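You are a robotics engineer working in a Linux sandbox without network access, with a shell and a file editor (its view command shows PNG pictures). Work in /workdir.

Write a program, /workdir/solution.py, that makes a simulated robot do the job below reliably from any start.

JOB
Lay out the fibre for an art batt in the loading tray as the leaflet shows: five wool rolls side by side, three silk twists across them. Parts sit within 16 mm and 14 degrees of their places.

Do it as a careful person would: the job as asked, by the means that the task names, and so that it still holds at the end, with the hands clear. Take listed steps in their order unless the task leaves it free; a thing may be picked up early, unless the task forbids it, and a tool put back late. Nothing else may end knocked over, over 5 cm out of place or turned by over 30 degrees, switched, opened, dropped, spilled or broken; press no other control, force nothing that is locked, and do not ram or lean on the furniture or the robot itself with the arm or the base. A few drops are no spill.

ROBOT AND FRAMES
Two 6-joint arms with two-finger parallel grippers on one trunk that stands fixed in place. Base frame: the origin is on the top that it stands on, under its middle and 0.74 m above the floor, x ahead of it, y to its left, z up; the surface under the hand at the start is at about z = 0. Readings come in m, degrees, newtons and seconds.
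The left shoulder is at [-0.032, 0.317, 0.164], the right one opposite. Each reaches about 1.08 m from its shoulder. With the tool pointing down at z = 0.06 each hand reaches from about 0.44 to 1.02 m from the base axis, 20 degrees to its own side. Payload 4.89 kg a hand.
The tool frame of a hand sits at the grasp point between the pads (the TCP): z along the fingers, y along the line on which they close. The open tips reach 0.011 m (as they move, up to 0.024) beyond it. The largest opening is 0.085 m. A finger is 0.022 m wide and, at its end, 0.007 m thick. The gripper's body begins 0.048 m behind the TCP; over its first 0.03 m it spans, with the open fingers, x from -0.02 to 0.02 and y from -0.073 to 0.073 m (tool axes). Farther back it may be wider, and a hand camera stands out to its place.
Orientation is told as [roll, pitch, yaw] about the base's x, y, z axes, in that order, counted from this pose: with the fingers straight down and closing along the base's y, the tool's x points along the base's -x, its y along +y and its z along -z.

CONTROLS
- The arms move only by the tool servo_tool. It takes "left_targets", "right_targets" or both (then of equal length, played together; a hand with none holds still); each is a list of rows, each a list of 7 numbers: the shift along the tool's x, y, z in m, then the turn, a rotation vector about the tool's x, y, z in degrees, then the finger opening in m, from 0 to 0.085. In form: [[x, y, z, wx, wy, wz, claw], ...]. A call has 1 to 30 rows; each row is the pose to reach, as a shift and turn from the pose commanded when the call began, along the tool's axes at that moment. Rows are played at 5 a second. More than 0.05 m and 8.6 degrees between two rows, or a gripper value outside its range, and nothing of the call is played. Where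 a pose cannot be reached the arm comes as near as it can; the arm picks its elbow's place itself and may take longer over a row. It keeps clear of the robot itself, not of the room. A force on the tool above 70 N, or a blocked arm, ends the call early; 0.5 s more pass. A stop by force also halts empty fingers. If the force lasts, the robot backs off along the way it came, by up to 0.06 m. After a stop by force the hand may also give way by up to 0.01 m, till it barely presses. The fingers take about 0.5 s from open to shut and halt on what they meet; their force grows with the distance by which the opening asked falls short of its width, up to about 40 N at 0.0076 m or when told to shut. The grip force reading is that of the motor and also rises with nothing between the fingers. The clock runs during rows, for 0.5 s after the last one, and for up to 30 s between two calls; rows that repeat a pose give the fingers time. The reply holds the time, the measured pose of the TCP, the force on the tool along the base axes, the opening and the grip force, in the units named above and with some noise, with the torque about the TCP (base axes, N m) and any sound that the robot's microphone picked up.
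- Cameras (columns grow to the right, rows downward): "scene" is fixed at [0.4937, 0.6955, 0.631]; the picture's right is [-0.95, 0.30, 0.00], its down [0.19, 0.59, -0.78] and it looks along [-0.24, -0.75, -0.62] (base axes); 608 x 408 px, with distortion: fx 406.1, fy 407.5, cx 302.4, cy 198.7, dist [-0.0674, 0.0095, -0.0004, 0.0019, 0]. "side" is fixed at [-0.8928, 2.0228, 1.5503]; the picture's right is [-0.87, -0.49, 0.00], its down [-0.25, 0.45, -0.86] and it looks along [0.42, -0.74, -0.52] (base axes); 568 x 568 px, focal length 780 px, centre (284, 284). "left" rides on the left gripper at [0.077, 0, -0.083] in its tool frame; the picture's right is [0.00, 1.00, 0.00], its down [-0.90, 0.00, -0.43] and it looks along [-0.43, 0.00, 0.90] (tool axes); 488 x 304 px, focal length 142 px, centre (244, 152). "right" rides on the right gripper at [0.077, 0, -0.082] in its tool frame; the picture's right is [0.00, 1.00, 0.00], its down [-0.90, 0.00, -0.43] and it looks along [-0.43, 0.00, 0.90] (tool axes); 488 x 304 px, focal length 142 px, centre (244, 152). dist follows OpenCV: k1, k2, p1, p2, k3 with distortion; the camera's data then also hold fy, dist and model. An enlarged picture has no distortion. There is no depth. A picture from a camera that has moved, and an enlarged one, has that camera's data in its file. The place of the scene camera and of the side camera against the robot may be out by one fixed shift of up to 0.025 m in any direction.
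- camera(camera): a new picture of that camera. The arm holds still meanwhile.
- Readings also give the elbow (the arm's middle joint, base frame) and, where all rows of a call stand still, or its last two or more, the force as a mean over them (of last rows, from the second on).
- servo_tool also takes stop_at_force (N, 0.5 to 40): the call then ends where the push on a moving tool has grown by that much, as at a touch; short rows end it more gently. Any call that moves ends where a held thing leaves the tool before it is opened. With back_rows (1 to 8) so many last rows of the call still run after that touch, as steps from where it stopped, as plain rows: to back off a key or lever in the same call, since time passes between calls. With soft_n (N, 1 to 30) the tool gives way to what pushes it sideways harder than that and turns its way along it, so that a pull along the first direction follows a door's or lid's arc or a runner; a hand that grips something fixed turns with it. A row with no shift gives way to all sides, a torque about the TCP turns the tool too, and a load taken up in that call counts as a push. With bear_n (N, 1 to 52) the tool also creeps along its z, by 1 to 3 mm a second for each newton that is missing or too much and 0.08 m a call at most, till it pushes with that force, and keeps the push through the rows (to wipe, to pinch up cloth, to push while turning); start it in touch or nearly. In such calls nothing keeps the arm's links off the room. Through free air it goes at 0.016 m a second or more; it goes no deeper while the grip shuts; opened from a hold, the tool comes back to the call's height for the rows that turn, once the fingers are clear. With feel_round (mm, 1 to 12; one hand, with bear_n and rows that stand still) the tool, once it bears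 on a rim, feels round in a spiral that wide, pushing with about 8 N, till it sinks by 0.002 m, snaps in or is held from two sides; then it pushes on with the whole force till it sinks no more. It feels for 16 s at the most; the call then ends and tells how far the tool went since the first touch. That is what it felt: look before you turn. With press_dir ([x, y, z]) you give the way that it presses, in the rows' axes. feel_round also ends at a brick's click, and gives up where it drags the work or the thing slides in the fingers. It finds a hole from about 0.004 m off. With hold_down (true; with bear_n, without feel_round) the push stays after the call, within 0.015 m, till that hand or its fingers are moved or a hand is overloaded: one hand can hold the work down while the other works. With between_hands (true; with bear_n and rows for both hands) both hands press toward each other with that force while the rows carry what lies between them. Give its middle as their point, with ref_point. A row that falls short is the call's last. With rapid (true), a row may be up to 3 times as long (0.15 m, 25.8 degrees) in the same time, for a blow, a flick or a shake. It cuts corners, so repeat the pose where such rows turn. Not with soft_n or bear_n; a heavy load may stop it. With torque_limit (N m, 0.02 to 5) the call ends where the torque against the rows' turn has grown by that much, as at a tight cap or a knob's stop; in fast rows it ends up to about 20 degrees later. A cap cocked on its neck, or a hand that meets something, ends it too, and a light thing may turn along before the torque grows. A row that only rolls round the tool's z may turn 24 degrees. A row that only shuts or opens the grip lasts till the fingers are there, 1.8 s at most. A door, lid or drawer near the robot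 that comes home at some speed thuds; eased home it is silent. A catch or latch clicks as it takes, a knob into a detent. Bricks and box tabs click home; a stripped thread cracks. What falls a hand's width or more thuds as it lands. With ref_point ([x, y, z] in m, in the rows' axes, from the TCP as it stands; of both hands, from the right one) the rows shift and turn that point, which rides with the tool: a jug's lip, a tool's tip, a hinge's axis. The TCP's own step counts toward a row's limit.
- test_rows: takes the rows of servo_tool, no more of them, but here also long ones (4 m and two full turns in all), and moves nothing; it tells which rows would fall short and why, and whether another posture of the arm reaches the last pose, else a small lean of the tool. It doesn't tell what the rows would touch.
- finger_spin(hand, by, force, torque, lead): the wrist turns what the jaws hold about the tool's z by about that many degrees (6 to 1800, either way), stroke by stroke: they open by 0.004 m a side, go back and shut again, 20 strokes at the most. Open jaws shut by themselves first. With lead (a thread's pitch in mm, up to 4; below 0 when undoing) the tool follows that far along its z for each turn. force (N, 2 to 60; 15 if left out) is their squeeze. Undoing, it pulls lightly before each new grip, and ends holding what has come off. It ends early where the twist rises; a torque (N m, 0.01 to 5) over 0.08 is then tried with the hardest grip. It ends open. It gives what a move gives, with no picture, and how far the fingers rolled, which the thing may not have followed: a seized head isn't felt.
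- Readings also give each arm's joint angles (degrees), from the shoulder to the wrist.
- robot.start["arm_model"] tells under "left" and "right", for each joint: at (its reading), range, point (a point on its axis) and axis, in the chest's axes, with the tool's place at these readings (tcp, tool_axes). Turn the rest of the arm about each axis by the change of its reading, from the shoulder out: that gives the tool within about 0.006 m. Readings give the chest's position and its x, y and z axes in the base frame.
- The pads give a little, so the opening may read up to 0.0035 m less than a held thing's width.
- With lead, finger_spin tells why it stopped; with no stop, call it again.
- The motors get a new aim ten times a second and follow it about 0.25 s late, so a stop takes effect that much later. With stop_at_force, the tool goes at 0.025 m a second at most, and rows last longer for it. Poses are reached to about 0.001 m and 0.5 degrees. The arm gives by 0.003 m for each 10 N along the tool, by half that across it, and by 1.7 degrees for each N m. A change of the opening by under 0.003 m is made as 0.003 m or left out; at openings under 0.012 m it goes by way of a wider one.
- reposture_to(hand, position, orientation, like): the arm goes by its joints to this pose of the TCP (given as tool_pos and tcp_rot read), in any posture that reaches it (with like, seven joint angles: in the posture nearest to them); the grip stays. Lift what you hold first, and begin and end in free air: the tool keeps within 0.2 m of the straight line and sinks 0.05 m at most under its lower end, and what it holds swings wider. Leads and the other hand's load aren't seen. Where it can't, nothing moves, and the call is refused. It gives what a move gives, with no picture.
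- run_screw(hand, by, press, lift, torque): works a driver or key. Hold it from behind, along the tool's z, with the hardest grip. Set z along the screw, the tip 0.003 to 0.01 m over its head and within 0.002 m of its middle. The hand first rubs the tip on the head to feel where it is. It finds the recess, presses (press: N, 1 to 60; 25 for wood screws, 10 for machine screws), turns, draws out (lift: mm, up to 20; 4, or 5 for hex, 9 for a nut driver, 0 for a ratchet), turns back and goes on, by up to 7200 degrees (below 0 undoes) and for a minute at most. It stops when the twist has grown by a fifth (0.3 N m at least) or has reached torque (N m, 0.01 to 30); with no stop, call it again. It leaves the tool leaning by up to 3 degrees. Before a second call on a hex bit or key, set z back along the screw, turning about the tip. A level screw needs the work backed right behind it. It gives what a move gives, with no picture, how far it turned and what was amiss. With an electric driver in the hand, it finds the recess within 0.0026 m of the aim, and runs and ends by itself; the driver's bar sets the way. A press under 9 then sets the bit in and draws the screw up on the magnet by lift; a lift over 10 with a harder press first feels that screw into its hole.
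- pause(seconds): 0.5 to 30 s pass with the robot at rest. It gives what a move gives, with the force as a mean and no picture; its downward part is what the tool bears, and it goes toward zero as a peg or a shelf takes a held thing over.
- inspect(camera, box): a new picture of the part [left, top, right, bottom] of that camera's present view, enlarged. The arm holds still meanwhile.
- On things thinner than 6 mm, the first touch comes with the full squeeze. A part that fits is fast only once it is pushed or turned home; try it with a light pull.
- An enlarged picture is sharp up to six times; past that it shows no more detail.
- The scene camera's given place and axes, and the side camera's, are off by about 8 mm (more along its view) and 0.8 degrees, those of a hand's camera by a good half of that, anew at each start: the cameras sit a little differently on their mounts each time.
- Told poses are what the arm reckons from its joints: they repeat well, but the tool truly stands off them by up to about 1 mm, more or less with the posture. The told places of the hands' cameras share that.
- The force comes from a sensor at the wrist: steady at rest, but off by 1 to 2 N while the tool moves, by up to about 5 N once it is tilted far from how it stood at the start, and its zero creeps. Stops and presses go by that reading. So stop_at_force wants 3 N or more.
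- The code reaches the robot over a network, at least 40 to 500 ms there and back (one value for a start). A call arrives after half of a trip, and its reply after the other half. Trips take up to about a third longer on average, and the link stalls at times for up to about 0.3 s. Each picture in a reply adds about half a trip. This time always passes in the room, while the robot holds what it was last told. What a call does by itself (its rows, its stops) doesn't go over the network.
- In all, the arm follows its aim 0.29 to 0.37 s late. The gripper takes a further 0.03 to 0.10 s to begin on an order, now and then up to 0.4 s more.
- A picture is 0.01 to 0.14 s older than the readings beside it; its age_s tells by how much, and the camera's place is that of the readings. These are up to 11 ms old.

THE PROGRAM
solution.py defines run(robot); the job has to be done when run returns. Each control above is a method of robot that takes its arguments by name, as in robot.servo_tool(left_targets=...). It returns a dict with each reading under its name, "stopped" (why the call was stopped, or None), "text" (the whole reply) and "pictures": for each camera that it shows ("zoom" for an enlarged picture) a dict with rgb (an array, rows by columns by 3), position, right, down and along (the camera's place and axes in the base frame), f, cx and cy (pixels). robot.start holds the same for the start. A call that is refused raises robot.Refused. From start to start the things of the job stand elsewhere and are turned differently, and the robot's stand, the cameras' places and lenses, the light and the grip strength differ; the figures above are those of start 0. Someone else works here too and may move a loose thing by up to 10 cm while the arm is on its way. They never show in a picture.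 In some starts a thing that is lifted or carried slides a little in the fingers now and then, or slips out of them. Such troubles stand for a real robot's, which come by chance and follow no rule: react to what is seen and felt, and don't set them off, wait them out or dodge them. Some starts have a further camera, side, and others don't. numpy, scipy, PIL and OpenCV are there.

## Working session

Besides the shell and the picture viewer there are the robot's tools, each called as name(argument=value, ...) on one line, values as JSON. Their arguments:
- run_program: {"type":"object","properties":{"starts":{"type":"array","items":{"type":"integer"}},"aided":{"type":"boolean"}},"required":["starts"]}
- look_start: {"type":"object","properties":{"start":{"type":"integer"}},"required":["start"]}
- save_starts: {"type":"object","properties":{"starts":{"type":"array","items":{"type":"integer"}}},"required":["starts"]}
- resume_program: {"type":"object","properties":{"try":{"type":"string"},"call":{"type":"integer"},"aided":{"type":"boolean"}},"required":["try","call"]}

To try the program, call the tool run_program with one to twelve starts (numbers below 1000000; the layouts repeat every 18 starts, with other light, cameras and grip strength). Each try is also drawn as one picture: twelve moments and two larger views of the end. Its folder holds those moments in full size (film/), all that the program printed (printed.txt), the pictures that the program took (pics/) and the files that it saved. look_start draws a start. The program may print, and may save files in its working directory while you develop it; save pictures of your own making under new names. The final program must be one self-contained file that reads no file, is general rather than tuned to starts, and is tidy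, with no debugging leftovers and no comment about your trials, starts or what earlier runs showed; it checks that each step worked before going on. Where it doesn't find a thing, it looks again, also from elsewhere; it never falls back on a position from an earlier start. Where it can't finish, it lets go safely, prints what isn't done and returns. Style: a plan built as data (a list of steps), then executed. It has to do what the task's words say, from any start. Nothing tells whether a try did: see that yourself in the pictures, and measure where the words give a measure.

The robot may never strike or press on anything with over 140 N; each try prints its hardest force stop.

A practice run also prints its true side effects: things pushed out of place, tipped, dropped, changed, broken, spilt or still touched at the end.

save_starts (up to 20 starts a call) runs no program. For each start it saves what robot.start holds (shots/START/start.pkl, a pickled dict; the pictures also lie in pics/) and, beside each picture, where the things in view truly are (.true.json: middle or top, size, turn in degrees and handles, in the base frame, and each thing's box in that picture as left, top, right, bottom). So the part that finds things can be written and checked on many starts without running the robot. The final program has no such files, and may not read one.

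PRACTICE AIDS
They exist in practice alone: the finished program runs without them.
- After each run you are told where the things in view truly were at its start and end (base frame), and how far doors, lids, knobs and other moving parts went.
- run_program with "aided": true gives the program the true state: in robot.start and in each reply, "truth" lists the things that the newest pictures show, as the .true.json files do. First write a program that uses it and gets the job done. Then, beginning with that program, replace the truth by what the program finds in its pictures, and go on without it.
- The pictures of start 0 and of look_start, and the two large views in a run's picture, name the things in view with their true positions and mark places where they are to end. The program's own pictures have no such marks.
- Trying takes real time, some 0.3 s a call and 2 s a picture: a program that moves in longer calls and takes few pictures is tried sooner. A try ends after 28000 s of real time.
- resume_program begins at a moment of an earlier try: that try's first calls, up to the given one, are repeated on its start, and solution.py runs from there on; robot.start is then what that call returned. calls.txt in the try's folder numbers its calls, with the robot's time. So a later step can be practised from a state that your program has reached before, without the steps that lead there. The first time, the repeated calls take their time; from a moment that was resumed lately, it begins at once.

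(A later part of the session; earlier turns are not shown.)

```bash
cd /workdir && cat src/d_grasp.py src/e_job.py
```

```text
# ------------------------------------------------------------------------------- the grasps

LEANS = (0, -10, 10, -20, 20, -30, 30, -40, 40)
OFFSETS = (0.0, -0.015, 0.015, -0.03, 0.03, -0.045, 0.045)

# "gaps" are the free widths beside the part, on the tool's +y and -y side.
Grasp = namedtuple("Grasp", "cost hand pose opening load gaps")


def place_of(name, tray):
    place = LAYOUT[name]
    middle = from_tray(tray, [place.x, place.y, place.rest + place.shape.height / 2])
    return np.r_[middle, tray[2] + place.turn, 0]


def apart(name, pose, other_name, other_pose):
    """The gap between two parts as seen from above; below zero where they overlap."""
    flat = np.array([1.0, 1.0, 0.0])
    distance = to_segment(np.linspace(*ends(name, pose) * flat, 15), *ends(other_name, other_pose) * flat).min()
    return distance - (LAYOUT[name].shape.width + LAYOUT[other_name].shape.width) / 2


def top_points(name, pose):
    """Points along a part's back and flanks."""
    shape = LAYOUT[name].shape
    along = np.linspace(-0.5, 0.5, 41) * shape.length
    girth = np.sqrt(1 - np.maximum(1 - (shape.length / 2 - abs(along)) / shape.taper, 0) ** 2)
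    points = [np.c_[along, girth * shape.width / 2 * np.cos(a), girth * shape.height / 2 * np.sin(a)]
              for a in np.radians(np.arange(0, 181, 30))]
    return pose[:3] + np.vstack(points) @ part_axes(pose).T


def wall_points(tray):
    """Points on top of the loading tray's walls and along the lip of its floor."""
    x, y = (grid.ravel() for grid in np.meshgrid(np.linspace(-0.121, 0.121, 70), np.linspace(-0.0925, 0.0925, 54)))
    z = np.select([abs(x) > 0.106, y < -0.078], [np.interp(y, [0.055, 0.0925], [0.034, 0.02]), 0.03], TRAY_FLOOR)
    return from_tray(tray, np.c_[x, y, z][(z > TRAY_FLOOR) | (y > 0.088)])


def side_gaps(shape, point, yaw, obstacles):
    """The free width for a finger on each side of a part, at a point of its axis."""
    x, y, z = ((obstacles - point) @ spin(yaw)).T
    in_the_way = (abs(x) < FINGER_WIDTH / 2 + 0.006) & (z > -shape.sink - 0.001)
    return np.array([np.min(side * y[in_the_way & (side * y > 0)], initial=0.06) - shape.width / 2 for side in (1, -1)])


def holding_pose(load, goal, yaw, pitch):
    """The tool pose of that yaw and pitch that brings the middle of the load to the goal."""
    pose = np.array([0, 0, 0, yaw, 0, pitch], float)
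    return shifted(pose, goal[:3] - tool_axes(pose) @ load.pose[:3])


def grasps_for(name, part, obstacles, hand):
    """Ways to take a part across its width, each costed by how far it is from the plainest."""
    shape = LAYOUT[name].shape
    for flip, offset in itertools.product((1, -1), OFFSETS):
        yaw, slope = part[3] + 90 * (1 - flip), flip * part[4]
        point = part[:3] + offset * part_axes([0, 0, 0, yaw, slope])[:, 0]
        gaps = side_gaps(shape, point, yaw, obstacles)
        slack = np.clip(gaps - FINGER_THICKNESS - 0.002, 0.0015, 0.01)
        centre, opening = point + spin(yaw)[:, 1] * (slack[0] - slack[1]) / 2, shape.width + slack.sum()
        crowding = np.interp(gaps, [0, 0.008, 0.013, 0.021], [14, 9, 2, 0]).sum()
        for lean, roll in itertools.product(LEANS, (0, -8, 8)):
            pose = np.array([0, 0, 0, yaw, roll, lean - slope], float)
            axes = tool_axes(pose)
            corner = 0.57 * FINGER_WIDTH * abs(axes[2, 0]) + 0.35 * opening * abs(axes[2, 1])
            beyond = tip_reach(shape.width) - (shape.sink - corner) / -axes[2, 2]
            pose[:3] = centre - beyond * axes[:, 2]
            held = np.r_[(part[:3] - point) @ axes * [1, 0, 1] + [0, 0, beyond], 0, lean]
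            cost = crowding + abs(lean) / 10 + abs(offset) / 0.015 + abs(roll) * 0.8
            yield Grasp(cost, hand, pose, opening, Load(name, held), gaps)


def setting_down(hand, load, goal, other_pose, room, near_yaw):
    """The pose in which to set the load down at the goal, as level as there is room for, or None."""
    for share in (1.0, 0.75, 0.5, 0.25, 0.0):
        poses = [unwound(hand, holding_pose(load, goal, goal[3] + turn, share * load.pose[4])) for turn in (0, 180)]
        gaps = [clearance(hand, [pose, lifted(pose, False)], other_pose, room, load).min() for pose in poses]
        gap, pose = max(zip(gaps, poses), key=lambda pair: min(pair[0], 0.03) - abs(pair[1][3] - near_yaw) * 2e-5)
        if gap > MARGIN:
            return pose
    return None


def likeness(grasp, other):
    """From 0 to 3: whether two grasps share the hand, also the way that it faces, and also its lean."""
    facing = abs(wrap(grasp.pose[3] - other.pose[3])) < 45
    return np.cumprod([grasp.hand == other.hand, facing, grasp.load.pose[4] == other.load.pose[4]]).sum()


def choose_grasp(name, part, obstacles, goal, room, bias):
    """The cheapest grasp, with bias(grasp) added, for which the arm has room at the part and at the goal."""
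    ranked = []
    for hand in SIDE:
        grasps = list(grasps_for(name, part, obstacles, hand))
        gap = partial(clearance, hand, other_pose=parked(OTHER[hand]), room=room)
        over = np.maximum(*[gap([lifted(grasp.pose, leaning) for grasp in grasps]) for leaning in (False, True)])
        gaps = np.minimum(gap([grasp.pose for grasp in grasps]), over)
        extra = np.interp(gaps, [MARGIN, 0.02, 0.04], [8, 2, 0]) + np.interp(SIDE[hand] * part[1], [-0.3, 0.1], [3, 0])
        ranked += [grasp._replace(cost=grasp.cost + more + bias(grasp))
                   for grasp, more, free in zip(grasps, extra, gaps) if free > MARGIN]
    for grasp in sorted(ranked, key=lambda grasp: grasp.cost)[:200]:
        if setting_down(grasp.hand, grasp.load, goal, parked(OTHER[grasp.hand]), room, 0.0) is not None:
            return grasp._replace(pose=unwound(grasp.hand, grasp.pose))
    raise Setback(f"no hand has room to take the {name} part")


# -------------------------------------------------------------------------------- the steps

MOST_SETBACKS, MOST_MOVES = 10, 30
# Where a hand looks from to see the table, as for the left one: first always, then if need be.
OUTLOOKS = [(0.33, 0.27, 0.3, 0, 0, 0), (0.29, 0.03, 0.3, 0, 0, 25)]
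FURTHER_OUTLOOKS = [(0.42, 0.36, 0.38, 0, 0, 20), (0.42, 0.1, 0.34, 0, 0, 5), (0.22, 0.0, 0.22, 0, 0, 30)]


class Job:
    """What is known of the table, and the steps of the plan."""

    def __init__(self, robot):
        self.robot = robot
        self.arms = Arms(robot)
        self.mounts = {hand: np.zeros(6) for hand in SIDE}
        self.hand = "left"
        self.overview = []
        self.tray = None
        self.parts = {}
        self.vacated = {}
        self.laid = set()
        self.tray_checked = False
        self.failed_grasps = []

    def attempt(self, step, *arguments):
        """Repeats a step till it tells that it is done."""
        setbacks = 0
        for _ in range(MOST_MOVES):
            try:
                if getattr(self, step)(*arguments):
                    return
            except (Setback, self.robot.Refused) as setback:
                print(f"{step}: {setback}")
                setbacks += 1
                self.recover(look_anew=setbacks % 3 == 0)
                if setbacks == MOST_SETBACKS:
                    break
        raise Unfinished(" ".join((step, *arguments)))

    def recover(self, look_anew):
        """Notes a lost load, gets the hand clear of the table, and if asked takes stock of the table."""
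        if not self.arms.holds(self.hand):
            self.arms.load[self.hand] = None
        with suppress(Setback, self.robot.Refused):
            self.arms.rise(self.hand)
            if look_anew and not self.arms.load[self.hand]:
                self.survey(OUTLOOKS + FURTHER_OUTLOOKS)

    # Looking

    def park(self, hand):
        if np.abs(self.arms.aim[hand] - parked(hand))[:3].max() > 0.01:
            self.hand = hand
            self.arms.travel(hand, parked(hand))

    def take_turn(self, hand):
        """Makes this the working hand, with the other arm out of its way."""
        self.park(OTHER[hand])
        self.hand = hand

    def look(self):
        return View(self.robot.camera(camera=self.hand)["pictures"][self.hand], self.mounts[self.hand])

    def look_from(self, choices):
        """Takes a picture from the first of these poses that has room."""
        for pose in choices:
            if self.arms.gap(self.hand, pose)[0] > MARGIN:
                self.arms.travel(self.hand, pose)
                return self.look()
        raise Setback(f"the {self.hand} hand has no room to look")

    def survey(self, outlooks=OUTLOOKS):
        """Looks over the whole table with both hands."""
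        self.overview = []
        for hand in (self.hand, OTHER[self.hand]):
            self.take_turn(hand)
            for outlook in outlooks:
                pose = np.array(outlook) * [1, SIDE[hand], 1, SIDE[hand], SIDE[hand], 1]
                if self.arms.gap(hand, pose)[0] > MARGIN:
                    self.overview.append(self.look_from([pose]))
        self.read_overview()
        return True

    def read_overview(self):
        self.arms.room = room = measure_room(self.overview)
        self.move_tray(spot_tray(self.overview, WHOLE_TABLE, room))
        self.tray_checked = False
        for name, place in LAYOUT.items():
            if name not in self.laid:
                height = FIBRE_TRAY_FLOOR + place.shape.height / 2
                self.parts[name] = spot_part(self.overview, name, WHOLE_TABLE, height, room)

    def move_tray(self, tray):
        """Notes the tray's new pose; what is laid in it has gone along."""
        for name in self.laid:
            pose = self.parts[name]
            middle = from_tray(tray, to_tray(self.tray, pose[:3]))
            self.parts[name] = np.r_[middle, pose[3] + tray[2] - self.tray[2], pose[4]]
        self.tray = tray

    def over_tray(self, yaw, height, across=0.0):
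        """Poses from which a camera sees the whole tray, the nearest to that yaw first."""
        for turn, ahead in itertools.product((0, 20, -20, 45, -45, 180, 160, -160), (0.035, 0.0)):
            yield np.r_[np.r_[self.tray[:2], height] + spin(yaw + turn) @ [ahead, across, 0], yaw + turn, 0, 0]

    def calibrate(self, hand):
        """Learns how the hand's camera truly sits, from pictures of the tray from two sides."""
        self.take_turn(hand)
        middle = posture(hand, np.r_[self.tray[:2], 0.17, 0, 0, 0]).spin[0]
        views = []
        for turn, height in ((-75, 0.18), (75, 0.18), (75, 0.12)):
            views.append(self.look_from(self.over_tray(middle + turn, height)))
            self.tray = spot_tray(views[-1:], around(self.tray, 0.3), self.arms.room)
        fit = fit_mount(views, self.tray)
        if fit.share < 0.55:
            raise Setback(f"the {hand} camera's pictures of the tray disagree")
        self.mounts[hand][:] = fit.values[3:]
        self.read_overview()
        self.tray = fit.values[:3]
        return True

    def sight(self, name, views, near):
        """The part's pose if the pictures show it about that point, or None."""
        rough = spot_part(views, name, around(near, 0.22), near[2], self.arms.room)
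        if rough is None:
            return None
        return fit_part(views, name, [pose for pose in (self.parts[name], rough) if pose is not None], self.tray)

    def sight_all(self, names, views, near, matters):
        """Notes the poses of those parts that are seen where matters(name, pose) holds, and names them."""
        poses = {name: self.sight(name, views, near) for name in names}
        poses = {name: pose for name, pose in poses.items() if pose is not None and matters(name, pose)}
        self.parts.update(poses)
        return list(poses)

    def search(self, name):
        """Looks for a part all over the table, if need be also from further places."""
        for outlooks in (OUTLOOKS, OUTLOOKS + FURTHER_OUTLOOKS):
            self.survey(outlooks)
            if self.parts[name] is not None:
                return
        raise Setback(f"the {name} part is nowhere in sight")

    def check_tray(self):
        """Notes which parts are in their places; where one seems not to be, looks from the other end too."""
        facing = self.arms.aim[self.hand][3]
        found = set()
        for yaw in sorted((self.tray[2] + 90, self.tray[2] - 90), key=lambda yaw: abs(wrap(yaw - facing))):
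            views = [self.look_from(self.over_tray(yaw, 0.16, across)) for across in (-0.035, 0.035)]
            self.move_tray(fit_tray(views, self.tray, self.arms.room))
            seen = self.sight_all(set(LAYOUT) - found, views, np.r_[self.tray[:2], TRAY_FLOOR + 0.02],
                                  lambda _, pose: near_tray(self.tray, pose, 0.05))
            found.update(filter(self.in_place, seen))
            if self.laid <= found:
                break
        self.laid, self.tray_checked = found, True

    def in_place(self, name):
        """Whether the part is well within the job's limits; one under others is left sooner."""
        miss = self.parts[name] - place_of(name, self.tray)
        shift, turn = (0.013, 11) if self.lying_on(name) else (0.01, 8)
        level = abs(miss[2]) < 0.01 and abs(miss[4]) < 11
        return level and np.hypot(*miss[:2]) < shift and abs(wrap(miss[3], 180)) < turn

    def others(self, name):
        return [(other, pose) for other, pose in self.parts.items() if other != name and pose is not None]

    def lying_on(self, name):
        pose = self.parts[name]
        return [other for other, above in self.others(name)
                if above[2] > pose[2] + 0.008 and apart(name, pose, other, above) < -0.004]

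    # Handling

    def plan_grasp(self, name, goal, rims=(), begun=()):
        """A grasp that is unlike those that failed and, if little is lost by that, like the one begun."""
        def bias(grasp):
            alike = partial(likeness, grasp)
            return 2 * sum(map(alike, self.failed_grasps)) - 0.4 * sum(map(alike, begun))

        obstacles = np.vstack([wall_points(self.tray), *rims, *(top_points(*other) for other in self.others(name))])
        return choose_grasp(name, self.parts[name], obstacles, goal, self.arms.room, bias)

    def look_over(self, grasp):
        """Two pictures with the open hand: from beside where the grasp begins, and from there."""
        self.take_turn(grasp.hand)
        self.arms.opening[self.hand] = grasp.opening
        over = self.arms.over(self.hand, grasp.pose)
        _, across, along = tool_axes(over).T
        beside = [shifted(over, across * side - along * back)
                  for side in (0.06, -0.06, 0.04, -0.04, 0.02, -0.02, 0) for back in (0.03, 0.01)]
        return [self.look_from(beside), self.look_from([over])]

    def approach(self, name, goal):
        """Brings a hand over the part; gives the grasp that two pictures from there agree on."""
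        grasp = self.plan_grasp(name, goal)
        for leeway in (0.05, 0.05, np.inf, np.inf):
            with self.trying(grasp):
                views = self.look_over(grasp)
            agreed = self.sight(name, views, self.parts[name])
            part = self.parts[name] = self.sight(name, views[1:], self.parts[name]) if agreed is None else agreed
            if part is None:
                raise Setback(f"the {name} part is not where it was")
            self.sight_all(set(LAYOUT) - {name}, views, part, lambda *other: apart(name, part, *other) < 0.04)
            grasp = self.plan_grasp(name, goal, [find_rims(views[-1], name, part)], [grasp])
            way = self.arms.over(grasp.hand, grasp.pose)[:3] - self.arms.aim[grasp.hand][:3]
            if agreed is not None and np.linalg.norm(way) < leeway:
                return grasp
        raise Setback(f"the {name} part cannot be made out")

    @contextmanager
    def trying(self, grasp):
        """Remembers a grasp that meets with a setback, so that the next one differs."""
        try:
            yield
        except Setback:
            self.failed_grasps.append(grasp)
            raise

    def pick(self, name, goal):
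        arms, shape = self.arms, LAYOUT[name].shape
        grasp = self.approach(name, goal)
        if near_tray(self.tray, self.parts[name], 0.05):
            self.tray_checked = False
        with self.trying(grasp):
            self.take_turn(grasp.hand)
            arms.opening[self.hand] = grasp.opening
            arms.travel(self.hand, arms.over(self.hand, grasp.pose))
            if arms.descend(self.hand, grasp.pose) > shape.sink:
                self.nudge(grasp)
                raise Setback(f"a finger found no room beside the {name} part")
            arms.grip(self.hand, shape.grip)
            if not arms.holds(self.hand):
                arms.grip(self.hand, grasp.opening)
                raise Setback(f"the fingers missed the {name} part")
        self.failed_grasps.clear()
        self.vacated.setdefault(name, self.parts[name])
        self.laid.discard(name)
        arms.load[self.hand] = grasp.load
        arms.rise(self.hand)

    def nudge(self, grasp):
        """Draws the part away from what stopped the finger beside it."""
        if grasp.gaps.min() < FINGER_THICKNESS + 0.004 and grasp.gaps.max() > 0.03:
            away = spin(grasp.pose[3])[:, 1] * np.sign(grasp.gaps[0] - grasp.gaps[1])
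            self.arms.feel(self.hand, shifted(self.arms.aim[self.hand], away * 0.022 + UP * 0.0005), 0.022)

    def check_load(self):
        """Makes sure that the part is still held, and sees how it lies between the fingers."""
        arms, load = self.arms, self.arms.load[self.hand]
        if not arms.holds(self.hand):
            raise Setback(f"the {load.name} part has slipped out")
        view = self.look()
        pose = fit_held(view, arms.pose(self.hand), load, arms.readings[self.hand + "_width"])
        if pose is not None:
            arms.load[self.hand] = Load(load.name, pose)
        return view

    def put(self, goal):
        """Sets the held part down at the pose that goal() gives; it may move with the tray."""
        arms, hand = self.arms, self.hand
        name = arms.load[hand].name
        self.check_load()
        self.tray_checked = False
        for _ in range(5):
            pose = setting_down(hand, arms.load[hand], goal(), arms.aim[OTHER[hand]], arms.room, arms.aim[hand][3])
            if pose is None:
                raise Setback(f"the {hand} hand has no room to set the {name} part down")
            over = lifted(pose, False)
            if np.linalg.norm(over[:3] - arms.aim[hand][:3]) < 0.012 and np.abs(over - arms.aim[hand])[3:].max() < 6:
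                break
            arms.travel(hand, over)
            view = self.check_load()
            if near_tray(self.tray, over, 0.03):
                self.move_tray(fit_tray([view], self.tray, arms.room))
        else:
            raise Setback(f"the {name} part does not come to rest over its place")
        if arms.descend(hand, pose) > 0.03 and arms.holds(hand):
            raise Setback(f"something is in the way of the {name} part")
        self.parts[name] = goal()
        if self.in_place(name):
            self.laid.add(name)
        arms.release(hand)

    def spare_place(self, name):
        """A spot, left by some part, where this one can wait."""
        for owner, pose in self.vacated.items():
            spot = np.r_[pose[:2], pose[2] + (LAYOUT[name].shape.height - LAYOUT[owner].shape.height) / 2, pose[3], 0]
            free = all(apart(name, spot, *other) > 0.012 for other in self.others(name))
            if free and not near_tray(self.tray, spot, 0.09):
                return spot
        raise Setback(f"there is no spare place for the {name} part")

    def in_the_way(self, name):
        """The parts that lie on this one or on its place, and twists that would keep a roll from it."""
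        goal = place_of(name, self.tray)
        found = [other for other, pose in self.others(name) if apart(name, goal, other, pose) < -0.006
                 and (other not in self.laid or LAYOUT[other].rest > LAYOUT[name].rest)]
        return found + (self.lying_on(name) if self.parts[name] is not None else [])

    def next_to_move(self, name):
        """The topmost part that keeps this one from its place, or else this one."""
        blockers = self.in_the_way(name)
        while blockers:
            name = max(blockers, key=lambda other: self.parts[other][2])
            blockers = self.lying_on(name)
        return name

    def lay(self, name):
        """One move towards having this part, and all before it, in place; tells when they are."""
        load = self.arms.load[self.hand]
        if not (self.tray_checked or load):
            self.check_tray()
        order = list(LAYOUT)
        due = next((part for part in order[:order.index(name) + 1] if part not in self.laid), None)
        if due is None and not load:
            return True
        moved = load.name if load else self.next_to_move(due)
        if not load and self.parts[moved] is None:
            self.search(moved)
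            return False
        spot = None if moved == due and not self.in_the_way(due) else self.spare_place(moved)

        def goal():
            return place_of(moved, self.tray) if spot is None else spot

        if not load:
            self.pick(moved, goal())
        self.put(goal)
        return False

    def review(self):
        """Looks at the whole layout once more, and takes the hands away."""
        self.tray_checked = False
        if not self.lay(list(LAYOUT)[-1]):
            return False
        self.park(self.hand)
        return True

    def give_up(self):
        """Sets down what is held, right where the hand is, and takes the hand away."""
        arms, hand = self.arms, self.hand
        try:
            if arms.load[hand]:
                arms.descend(hand, np.r_[arms.aim[hand][:2], 0.02, arms.aim[hand][3:]])
                arms.release(hand)
            self.park(hand)
        except (Setback, self.robot.Refused) as setback:
            print(f"while letting go: {setback}")


def run(robot):
    job = Job(robot)
    try:
        for step in PLAN:
            job.attempt(*step)
    except Unfinished as step:
        job.give_up()
        missing = ", ".join(name for name in LAYOUT if name not in job.laid)
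        print(f"Stopped at '{step}'. Not in place: {missing or 'none'}.")
    else:
        print("All eight parts lie in their places.")
```

```bash
cd /workdir && cat dev/hook.py dev/faults.py dev/summ.py dev/ed.py dev/data.py; ls; ls dev; ls -d */014_* 2>/dev/null
```

```text
import pickle as _pk, sys as _sys
class Rec:
    def __init__(s,robot):
        Rec.me=s; s._r=robot; s.start=robot.start; s.Refused=robot.Refused; s.T={}; s.log=[]; s.last=robot.start; s._upd(robot.start); s.job=None; s.n=0
    def _upd(s,r):
        now={t['name'].split()[0]:t for t in (r.get('truth') or [])}; s.T.update(now); return now
    def __getattr__(s,n):
        f=getattr(s._r,n)
        def g(**k):
            r=f(**k); s.n+=1
            if 'left_tool_pos' in r: s.last=r
            if r.get('stopped'): s.note('stop %s'%r['stopped'][:130])
            if n=='test_rows' and 'short' in r['text']: s.note('test '+r['text'][:200])
            if n=='camera':
                now=s._upd(r); c=k['camera']; fr=_sys._getframe(); st=[]
                while fr: st.append(fr.f_code.co_name); fr=fr.f_back
                tag=next((t for t in st if t in('survey','calibrate','check_tray','approach','check_load')),'?')
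                s.log.append(dict(tag=tag,cam=c,n=s.n,pic=r['pictures'][c],truth=dict(s.T),fresh=list(now),mount=s.job.mounts[c].copy(),load=s.job.arms.load[c] and tuple(s.job.arms.load[c]),read={a:b for a,b in s.last.items() if a not in('pictures','truth','text','arm_model')}))
            return r
        return g
    def note(s,t): s.notes.append('[%d p%d t%.0f] %s'%(s.n,len(s.log),s.last['time_s'],t))
    notes=[]
def _err(R,name,p):
    if name not in R.T or p is None: return ''
    t=R.T[name]; d=(p[:3]-t['centre'])@spin(t['yaw'])*1e3
    return 'err(%.1f %.1f %.1f|%.1f sl%.1f/%s)'%(*d,wrap(p[3]-t['yaw'],180),p[4],t.get('tilt'))
class DJob(Job):
    def approach(s,name,goal):
        g=Job.approach(s,name,goal); R=s.robot
        R.note('grasp %s %s at %s c%.1f yaw%.0f roll%.0f pitch%.0f off%.0f gaps%s %s'%(name,g.hand,s.parts[name][:3].round(3),g.cost,*g.pose[3:],g.load.pose[0]*1e3,(g.gaps*1e3).astype(int),_err(R,name,s.parts[name]))); return g
    def check_load(s):
        R=s.robot; a=s.arms; old=a.load[s.hand]; v=Job.check_load(s); L=a.load[s.hand]; t=a.pose(s.hand)
        w=np.r_[t[:3]+tool_axes(t)@L.pose[:3],t[3],L.pose[4]-t[5]]
        R.note('  held %s w%.4f %s %s %s'%(L.name,a.readings[s.hand+'_width'],(L.pose*[1e3,1e3,1e3,1,1]).round(1),'' if L is not old else 'NOFIT',_err(R,L.name,w))); return v
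    def check_tray(s):
        Job.check_tray(s); R=s.robot; o=[]
        for n,p in s.parts.items():
            if p is not None and np.abs(to_tray(s.tray,p[:3])).max()<.13:
                m=p-place_of(n,s.tray); o.append('%s%s(%.0f %.0f %.0f|%.0f)'%(n[:2],'' if n in s.laid else '!',*(m[:3]@spin(s.tray[2])*1e3),wrap(m[3],180)))
        R.note('  check '+' '.join(o))
_descend=Arms.descend
def _desc(s,h,g):
    r=_descend(s,h,g); s.robot.note('  descend short %.1f'%(r*1e3)); return r
Arms.descend=_desc
_run=run; _print=print
def run(robot):
    global Job,print
    R=Rec(robot); R.notes=[]; J=Job
    def mk(r):
        global Job
        Job=J; R.job=DJob(r); return R.job
    Job=mk
    def print(t): R.note('>>> '+t); _print(t)
    try: _run(R)
    finally:
        Job=J; open('notes.txt','w').write('\n'.join(R.notes)+'\n'); _pk.dump(R.log,open('log.pkl','wb'))
_rng=None; _F={}
_follow=Arms.follow
def _fol(s,hand,path):
    L=s.load[hand]
    if L and _F.get('drop',{}).get(L.name) and len(path)>2:
        fr=_F['drop'][L.name].pop(); k=max(1,int(round(len(path)*fr)))
        _follow(s,hand,path[:k]); keep=s.opening[hand]
        s.robot.note('FAULT drop %s at %s'%(L.name,s.aim[hand].round(3)))
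        s.opening[hand]=0.05; s.play(hand,[s.aim[hand]]*2); s.opening[hand]=keep; s.play(hand,[s.aim[hand]]*2)
        raise Setback('fault')
    return _follow(s,hand,path)
Arms.follow=_fol
_desc2=Arms.descend
def _d2(s,hand,goal):
    L=s.load[hand]
    if L and L.name in _F.get('miss',{}):
        m=_F['miss'].pop(L.name); goal=goal+m; s.robot.note('FAULT miss %s %s'%(L.name,m)); s.travel(hand,lifted(goal,False))
    return _desc2(s,hand,goal)
Arms.descend=_d2
_pick=Job.pick
def _pk2(s,name,goal):
    global _rng
    if name in _F.get('part',{}):
        m=_F['part'].pop(name); s.parts[name]=s.parts[name]+m; s.robot.note('FAULT part %s %s'%(name,m))
    _pick(s,name,goal)
    if name in _F.get('tray',{}):
        m=_F['tray'].pop(name); s.move_tray(s.tray+m); s.robot.note('FAULT tray %s'%m)
Job.pick=_pk2
_run3=run
def run(robot):
    g=np.random.default_rng(int(abs(robot.start['pictures']['left']['rgb'].astype(int).sum()))); N=list(LAYOUT)
    def vec(r): a=g.uniform(0,6.283); return r*np.array([np.cos(a),np.sin(a)])
    _F['drop']={n:[g.uniform(.15,1.05)] for n in g.choice(N,NDROP,replace=False)}
    _F['miss']={n:np.r_[vec(g.uniform(.01,.04)),0,g.uniform(-30,30),0,0] for n in g.choice(N,NMISS,replace=False)}
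    _F['part']={n:np.r_[vec(.1),0,g.uniform(-40,40),0] for n in g.choice(N,1,replace=False)}
    _F['tray']={n:np.r_[vec(g.uniform(.05,.1)),g.uniform(-25,25)] for n in g.choice(N,1,replace=False)}
    _run3(robot)
NDROP,NMISS=2,1
from lab import *
import re,os
for pat in sys.argv[1:]:
  for d in sorted(glob.glob('/workdir/runs/'+pat)):
    if not os.path.exists(d+'/log.pkl'): continue
    N=open(d+'/notes.txt').read().split('\n'); L=pickle.load(open(d+'/log.pkl','rb'))
    sh=[float(m.group(1)) for l in N for m in [re.search(r'descend short (\S+)',l)] if m]
    G=[l for l in N if '] grasp' in l]
    print(d[-11:],'pick short',np.round(sh[0::2]).astype(int),'put',np.round(sh[1::2]).astype(int),'cost',[round(float(re.search(r' c(\S+)',l.split(' at ')[1]).group(1))) for l in G],'lean',[int(re.search(r'pitch(\S+)',l).group(1)) for l in G if abs(int(re.search(r'pitch(\S+)',l).group(1)))>0])
    for l in N:
        if 'FAULT' in l or ('>>>' in l and 'All eight' not in l) or 'NOFIT' in l or '!' in l or 'left the tool' in l and 'row 2 ' not in l or 'test' in l: print('    ',l[:150])
    last={}; ld=None
    for i,e in enumerate(L):
        for k in e['fresh']:
            t=e['truth'][k]
            if 'centre' not in t: continue
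            c=np.array(t['centre'])
            if k in last and np.linalg.norm(c-last[k])>.012 and not(e['load'] and e['load'][0]==k) and not (i and L[i-1]['load'] and L[i-1]['load'][0]==k): print('     MOVED',k,i,e['tag'],last[k]*1e3,c*1e3)
            last[k]=c
    C=[l for l in N if '  check' in l]
    if C: print('    ',C[-1].split('check')[1])
def edit(p,*pairs):
    s=open(p).read()
    for a,b in pairs:
        assert s.count(a)==1,(p,a,s.count(a))
        s=s.replace(a,b)
    open(p,'w').write(s)
import pickle,glob,numpy as np,cv2
from PIL import Image
def load(pat):
    out=[]
    for f in sorted(glob.glob('/workdir/runs/'+pat+'/log.pkl')):
        L=pickle.load(open(f,'rb'))
        for e in L: e['run']=f.split('/')[-2]
        out.append(L)
    return out
def mont(ims,cols,path='/workdir/pics/m.png',sc=1):
    ims=[np.dstack([i]*3) if i.ndim==2 else i for i in ims]
    ims=[cv2.resize(np.ascontiguousarray(i),None,fx=sc,fy=sc,interpolation=cv2.INTER_AREA if sc<1 else cv2.INTER_NEAREST) for i in ims]
    h=max(i.shape[0] for i in ims)+2; w=max(i.shape[1] for i in ims)+2
    W=np.zeros((h*((len(ims)+cols-1)//cols),w*cols,3),'u1')
    for j,i in enumerate(ims): W[(j//cols)*h:(j//cols)*h+i.shape[0],(j%cols)*w:(j%cols)*w+i.shape[1]]=i
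    Image.fromarray(W).save(path)
dev
pics
runs
shots
solution.py
src
src_v1
start0
base.py
cases.py
cheat.py
col.py
col2.py
data.py
ed.py
faults.py
fitreach.py
fitreach2.py
hook.py
kin.py
lab.py
mont.py
rec.py
room.py
summ.py
t_cal.py
t_fit.py
t_ov.py
t_plan.py
t_shape.py
t_sur.py
t_wb.py
t_wb2.py
t_x.py
runs/014_start42
runs/014_start43
runs/014_start47
runs/014_start54
runs/014_start55
runs/014_start56
```

```bash
cd /workdir && cat runs/014_start54/notes.txt | cut -c1-170 | head -90; ls runs/014_start54 runs/014_start54/film
```

```text
[42 p12 t51]   check 
[50 p14 t61] grasp cream left at [0.432 0.179 0.019] c-1.2 yaw-186 roll0 pitch-0 off0 gaps[43 43] err(0.5 -0.6 0.0|0.4 sl0.0/0)
[56 p14 t68]   descend short -0.1
[59 p15 t71]   held cream w0.0338 [-0.1  0.8 19.9  0.2  2.3]  err(0.6 -1.1 -0.3|0.5 sl1.9/1)
[62 p16 t75]   held cream w0.0338 [-0.8  0.5 20.  -0.3  3.2]  err(-0.1 -0.7 -0.1|0.4 sl0.7/2)
[66 p16 t80] stop stopped in row 13 (left hand): the force on the tool changed by as much as was asked; the commanded pose now lies on the row's lin
[66 p16 t80]   descend short 4.5
[74 p18 t86]   check cr(-1 -0 0|0)
[74 p18 t86] FAULT part yellow [ 0.05912648 -0.08064775  0.         28.76344394  0.        ]
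[88 p22 t98] grasp yellow right at [ 0.43  -0.303  0.019] c-1.2 yaw96 roll0 pitch-0 off0 gaps[43 43] err(0.4 1.9 -0.0|0.5 sl0.0/0)
[94 p22 t106]   descend short 0.7
[97 p23 t108]   held yellow w0.0338 [ 0.9  1.7 20.1 -0.3  0.6]  err(-0.3 1.9 0.4|0.5 sl0.8/0)
[99 p23 t111] FAULT drop yellow at [ 3.2000e-01 -1.2600e-01  1.0200e-01  8.8905e+01  2.0000e-02  5.2100e-01]
[101 p23 t114] >>> lay: fault
[107 p25 t116]   check cr(-1 -1 0|1) ye!(37 -48 8|3)
[113 p27 t119] grasp yellow right at [ 0.319 -0.126  0.035] c-1.2 yaw90 roll0 pitch9 off0 gaps[43 43] err(-1.2 1.6 -2.1|0.5 sl-9.5/10)
[119 p27 t126]   descend short -0.3
[122 p28 t128]   held yellow w0.0338 [-0.1  1.4 21.6  0.1  2.6]  err(-1.0 2.2 -1.0|-0.2 sl-7.0/10)
[125 p29 t130]   held yellow w0.0338 [-0.7  1.9 21.4  0.2  3.2]  err(0.1 2.4 -1.6|0.5 sl0.8/3)
[129 p29 t135] stop stopped in row 12 (right hand): the force on the tool changed by as much as was asked; the commanded pose now lies on the row's li
[129 p29 t135]   descend short 3.2
[137 p31 t141]   check cr(-4 -1 -0|1) ye(1 0 -0|0)
[145 p33 t149] grasp orange left at [0.425 0.351 0.019] c-1.2 yaw14 roll0 pitch-0 off0 gaps[43 43] err(0.2 1.1 -0.0|0.5 sl0.0/0)
[151 p33 t156]   descend short 0.0
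[154 p34 t158]   held orange w0.0338 [-0.3  0.5 19.6  0.4  0.6]  err(0.2 0.3 0.3|0.7 sl0.7/0)
[157 p35 t162]   held orange w0.0338 [-0.1  1.1 19.4  0.3  0.8]  err(0.3 1.1 0.1|0.6 sl0.1/1)
[161 p35 t167] stop stopped in row 12 (left hand): the force on the tool changed by as much as was asked; the commanded pose now lies on the row's lin
[161 p35 t167]   descend short 8.3
[169 p37 t172]   check cr(-5 -1 -0|-0) ye(-2 0 0|0) or(0 -0 -0|0)
[179 p39 t184] grasp red right at [ 0.378 -0.442  0.019] c-1.2 yaw-187 roll0 pitch-0 off0 gaps[43 43] err(0.5 -1.2 -0.0|0.4 sl0.0/0)
[185 p39 t191]   descend short 0.3
[187 p39 t194] FAULT tray [0.06996957 0.05740335 4.03055306]
[188 p40 t194]   held red w0.0338 [-0.   1.4 19.7  0.1  2.5]  err(-0.2 -0.3 0.2|0.3 sl2.9/1)
[191 p41 t198]   held red w0.0338 [ 1.1  0.2 19.9 -0.3  1.3]  err(1.4 -0.2 0.4|-0.2 sl-1.3/3)
[194 p42 t200]   held red w0.0338 [ 1.2  0.3 20.1 -0.2  1.8]  err(0.9 -0.1 0.1|-0.0 sl0.4/2)
[194 p42 t200] FAULT miss red [-2.62532463e-02  2.65881535e-02  0.00000000e+00  2.72705137e+01
  0.00000000e+00  0.00000000e+00]
[200 p42 t205] stop stopped in row 3 (right hand): the force on the tool changed by as much as was asked; the commanded pose now lies on the row's lin
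[200 p42 t205]   descend short 25.8
[216 p46 t219]   check cr(-5 -0 -0|1) ye(-2 0 0|-0) or(-3 -2 0|2) re!(4 38 0|16)
[222 p48 t226] grasp red right at [ 0.373 -0.038  0.035] c1.4 yaw-76 roll0 pitch-3 off0 gaps[43 12] err(4.2 -0.6 4.3|1.0 sl-2.6/90)
[228 p48 t234]   descend short 0.1
[230 p48 t236] >>> lay: the fingers missed the red part
[237 p50 t240]   check cr(-5 -0 -0|1) ye(-2 1 0|-0) or(-3 -2 -0|2) re!(4 45 0|17)
[245 p52 t249] grasp red left at [ 0.375 -0.043  0.027] c1.9 yaw104 roll0 pitch-0 off-30 gaps[20 32] err(-1.3 0.2 -4.0|0.7 sl0.0/90)
[251 p52 t256]   descend short -0.1
[253 p52 t259] >>> lay: the fingers missed the red part
[260 p54 t263]   check cr(-5 -0 0|-0) ye(-2 0 0|1) or(-3 -2 0|2) re!(5 39 0|17)
[268 p56 t272] grasp red right at [ 0.374 -0.043  0.027] c3.1 yaw104 roll0 pitch-0 off-15 gaps[17 39] err(-0.7 1.0 -4.0|0.6 sl0.0/90)
[274 p56 t279]   descend short 0.6
[276 p56 t282] >>> lay: the fingers missed the red part
[315 p68 t322]   check cr(-5 -1 -0|-0) ye(-2 -0 0|1) or(-4 -2 0|2) re!(5 39 0|17)
[321 p70 t329] grasp red left at [ 0.374 -0.039  0.027] c4.4 yaw-76 roll0 pitch-0 off15 gaps[39 14] err(3.1 0.2 -4.0|-0.1 sl-0.0/90)
[327 p70 t336]   descend short -0.4
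[329 p70 t338] >>> lay: the fingers missed the red part
[336 p72 t342]   check cr(-4 -0 0|1) ye(-3 0 0|-0) or(-3 -2 -0|2) re!(5 45 0|18)
[344 p74 t351] grasp red right at [ 0.376 -0.042  0.027] c7.5 yaw104 roll0 pitch-10 off-15 gaps[19 37] err(-0.8 1.3 -4.0|0.3 sl0.0/90)
[350 p74 t358]   descend short 0.3
[352 p74 t361] >>> lay: the fingers missed the red part
[359 p76 t365]   check cr(-5 -1 -0|1) ye(-3 -0 0|0) or(-4 -3 -0|2) re!(7 39 0|17)
[367 p78 t373] grasp red left at [ 0.376 -0.039  0.027] c8.8 yaw-76 roll0 pitch-10 off0 gaps[40 13] err(1.9 0.7 -4.0|0.3 sl-0.0/90)
[373 p78 t380]   descend short -0.5
[375 p78 t383] >>> lay: the fingers missed the red part
[414 p90 t423]   check cr(-5 -1 -0|0) ye(-3 0 0|0) or(-4 -2 -0|3) re!(8 40 0|17)
[422 p92 t430] grasp red right at [ 0.377 -0.037  0.027] c9.7 yaw-76 roll0 pitch-10 off0 gaps[40 15] err(3.9 0.3 -4.0|0.1 sl0.0/90)
[428 p92 t438]   descend short 0.2
[430 p92 t441] >>> lay: the fingers missed the red part
[437 p94 t445]   check cr(-5 -0 -0|0) ye(-2 2 0|0) or(-4 -2 -0|2) re!(8 46 0|18)
[445 p96 t454] grasp red left at [ 0.38  -0.041  0.027] c9.4 yaw104 roll0 pitch-10 off0 gaps[18 38] err(-0.6 -0.6 -4.0|-0.2 sl0.0/90)
[451 p96 t461]   descend short -0.1
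[453 p96 t464] >>> lay: the fingers missed the red part
[460 p98 t468]   check cr(-5 -1 -0|0) ye(-2 0 0|0) or(-4 -2 0|2) re!(10 40 0|17)
[468 p100 t476] grasp red right at [ 0.379 -0.042  0.027] c12.8 yaw104 roll0 pitch10 off0 gaps[18 37] err(-2.0 1.2 -4.0|0.0 sl-0.0/90)
[474 p100 t483]   descend short 0.7
[476 p100 t486] >>> lay: the fingers missed the red part
[515 p112 t526]   check cr(-4 -1 -0|-0) ye(-2 0 0|1) or(-4 -2 0|2) re!(10 41 0|17)
[521 p114 t530] grasp red left at [ 0.38  -0.042  0.027] c13.3 yaw104 roll0 pitch10 off0 gaps[19 36] err(-2.5 0.2 -4.0|0.3 sl0.0/90)
[527 p114 t537]   descend short -0.3
[529 p114 t540] >>> lay: the fingers missed the red part
[532 p114 t544] >>> Stopped at 'lay red'. Not in place: red, purple, teal, pink, blue.
runs/014_start54:
calls.txt
film
film.png
log.pkl
notes.txt
pics
printed.txt
solution.py

runs/014_start54/film:
00_0s.png
01_26s.png
02_48s.png
03_81s.png
04_106s.png
05_135s.png
06_171s.png
07_217s.png
08_270s.png
09_358s.png
10_441s.png
11_545s.png
```

```bash
cd /workdir && cat dev/lab.py; ls start0/pics shots | head -50; cat shots/0/pics/000_scene.true.json 2>/dev/null | head -c 3000
```

```text
from t_cal import *
def colour_of(rgb):
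    red, green, blue = np.moveaxis(np.log(cv2.GaussianBlur(rgb.astype(np.float32), (0, 0), 0.7) + 12), 2, 0)
    colour = np.stack([red - green, blue - green, (red + green + blue) / 3], axis=2)
    greenness = green - (red + blue) / 2
    table = (abs(greenness - 0.13) < 0.07) & (abs(colour[..., 0] + 0.15) < 0.14) & (colour[..., 2] > 4.1)
    return colour-np.median(colour[table], axis=0)
def tpose(t): return np.r_[t['centre'],t['yaw'],0]
def ttray(T): t=T['white']; return np.r_[t['centre'][:2],t['yaw']]
def hullmask(v,P):
    m=np.zeros((304,488),'u1')
    if ((P-v.position)@v.axes[:,2]).min()>.03: cv2.fillConvexPoly(m,cv2.convexHull(np.int32(v.project(P)*16)),1,shift=4)
    return m
def calibrated(L):
    M={h:np.zeros(6) for h in SIDE}
    for e in L: e['v']=View(e['pic'],M[e['cam']])
    for h in SIDE:
        E=[e for e in L if e['cam']==h and e['tag'].startswith('cal')][-3:]
        if E: M[h][:]=fit_mount([e['v'] for e in E],ttray(E[-1]['truth'])).values[3:]
    return L
def labels(e):
    v=e['v']; T=e['truth']; out={}; allp=np.zeros((304,488),'u1'); H={}
    for n in LAYOUT:
        if n in T and T[n].get('tilt',0)<4: p=tpose(T[n]); H[n]=hullmask(v,p[:3]+surface(LAYOUT[n].shape)@part_axes(p).T); allp+=H[n]
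    ok=np.zeros((304,488),bool); ok[:172]=1; k=np.ones((5,5),'u1')
    for n in H: out[n]=(cv2.erode(H[n],k)>0)&ok&(cv2.dilate(allp-H[n],k)==0)
    tr=ttray(T); W=sum(hullmask(v,from_tray(tr,b)) for b in TRAY_WALLS)
    free=ok&(cv2.dilate(allp,k)==0)
    out['wood']=(cv2.erode(W,k)>0)&free
    F=hullmask(v,from_tray(tr,np.array([[x,y,.014] for x in(-.107,.107) for y in(-.0785,.09)])))
    out['white']=(cv2.erode(F,k)>0)&free&(cv2.dilate(W,k)==0)
    if 'second' in T:
        t=T['second']; G=hullmask(v,from_tray(np.r_[t['centre'][:2],t['yaw']],np.array([[x,y,.006] for x in(-.11,.11) for y in(-.15,.15)])))
        out['grey']=(cv2.erode(G,k)>0)&free&(cv2.dilate(W,k)==0)
    return out
def scatter(S,cols,xr,yr,ix,iy,size=620):
    im=np.full((size,size,3),255,'u1')
    P=np.vstack([np.c_[S[k][np.random.randint(len(S[k]),size=9000)][:,[ix,iy]],np.tile(cols[k],(9000,1))] for k in cols]); np.random.shuffle(P)
    for t in np.arange(-2,2,.1):
        x=int((t-xr[0])/(xr[1]-xr[0])*size); y=size-int((t-yr[0])/(yr[1]-yr[0])*size)
        cv2.line(im,(x,0),(x,size),(225,225,225)); cv2.line(im,(0,y),(size,y),(225,225,225))
        cv2.putText(im,'%.1f'%t,(x,size-4),0,.4,(0,0,0)); cv2.putText(im,'%.1f'%t,(0,y),0,.4,(0,0,0))
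    x=((P[:,0]-xr[0])/(xr[1]-xr[0])*size).astype(int); y=size-((P[:,1]-yr[0])/(yr[1]-yr[0])*size).astype(int)
    g=(x>=0)&(x<size)&(y>=0)&(y<size); im[y[g],x[g]]=P[g,2:]
    return im
def gather(D,keep=lambda e:True):
    S={}
    for L in D:
        for e in calibrated(L):
            if not keep(e): continue
            C=np.dstack([colour_of(e['pic']['rgb']),e['pic']['rgb']])
            for k,m in labels(e).items():
                c=C[m&(C[...,2]>-1.0)] if k in('cream','white','grey') else C[m]
                if len(c)>20: S.setdefault(k,[]).append(c[np.random.randint(len(c),size=300)])
    return {k:np.vstack(v) for k,v in S.items()}
if __name__=='__main__':
    S=gather(load(sys.argv[1]),lambda e:e['tag']!='survey1')
    cols=dict(cream=(230,150,0),white=(0,0,255),grey=(0,160,0),wood=(200,0,0))
    mont([scatter(S,cols,(-.05,.55),(-.45,.2),0,1),scatter(S,cols,(-.45,.2),(-.7,.9),1,2),scatter(S,cols,(-.05,.55),(-.7,.9),0,2)],3)
    np.set_printoptions(precision=2)
    for k,v in S.items(): print(k,np.median(v[:,:3],0),np.diff(np.percentile(v[:,:3],[7,93],axis=0),axis=0)[0]/3)
shots:
0
1
10
11
12
13
14
15
16
17
2
3
4
5
6
7
8
9

start0/pics:
000_left.json
000_left.png
000_right.json
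000_right.png
000_scene.json
000_scene.png
000_side.json
000_side.png
{"time_s": 0.0, "things": [{"name": "white loading tray", "centre": [0.329, -0.086, 0.017], "size": [0.242, 0.185, 0.034], "yaw": -4.0, "tilt": 0, "foot_top_z": [0.0, 0.034], "box": [211, 160, 323, 228]}, {"name": "cream wool roll", "centre": [0.432, 0.18, 0.019], "size": [0.139, 0.034, 0.026], "yaw": -6.0, "tilt": 0, "foot_top_z": [0.006, 0.032], "box": [206, 268, 283, 297]}, {"name": "yellow wool roll", "centre": [0.432, -0.303, 0.019], "size": [0.139, 0.034, 0.026], "yaw": 96.0, "tilt": 0, "foot_top_z": [0.006, 0.032], "box": [200, 137, 222, 168]}, {"name": "orange wool roll", "centre": [0.425, 0.35, 0.019], "size": [0.139, 0.034, 0.026], "yaw": 13.0, "tilt": 0, "foot_top_z": [0.006, 0.032], "box": [227, 334, 312, 389]}, {"name": "red wool roll", "centre": [0.378, -0.441, 0.019], "size": [0.139, 0.034, 0.026], "yaw": -7.0, "tilt": 0, "foot_top_z": [0.006, 0.032], "box": [198, 119, 246, 134]}, {"name": "purple wool roll", "centre": [0.327, 0.255, 0.019], "size": [0.139, 0.034, 0.026], "yaw": 6.0, "tilt": 0, "foot_top_z": [0.006, 0.032], "box": [271, 279, 346, 319]}, {"name": "teal silk twist", "centre": [0.274, -0.394, 0.014], "size": [0.168, 0.02, 0.016], "yaw": -89.0, "tilt": 0, "foot_top_z": [0.006, 0.022], "box": [250, 116, 268, 145]}, {"name": "pink silk twist", "centre": [0.047, 0.198, 0.008], "size": [0.168, 0.02, 0.016], "yaw": 103.0, "tilt": 0, "foot_top_z": [0.0, 0.016], "box": [398, 224, 459, 277]}, {"name": "blue silk twist", "centre": [0.232, -0.348, 0.014], "size": [0.168, 0.02, 0.016], "yaw": -93.0, "tilt": 0, "foot_top_z": [0.006, 0.022], "box": [267, 122, 284, 151]}, {"name": "second fibre tray", "centre": [0.352, -0.356, 0.007], "size": [0.26, 0.34, 0.013], "yaw": -89.0, "tilt": 0,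 "foot_top_z": [0.0, 0.013], "box": [173, 114, 304, 179]}, {"name": "art batt leaflet", "centre": [0.648, -0.167, 0.133], "size": [0.42, 0.193, 0.265], "yaw": -90.0, "tilt": 0, "foot_top_z": [0.0, 0.265], "box": [56, 67, 177, 273]}]}
```

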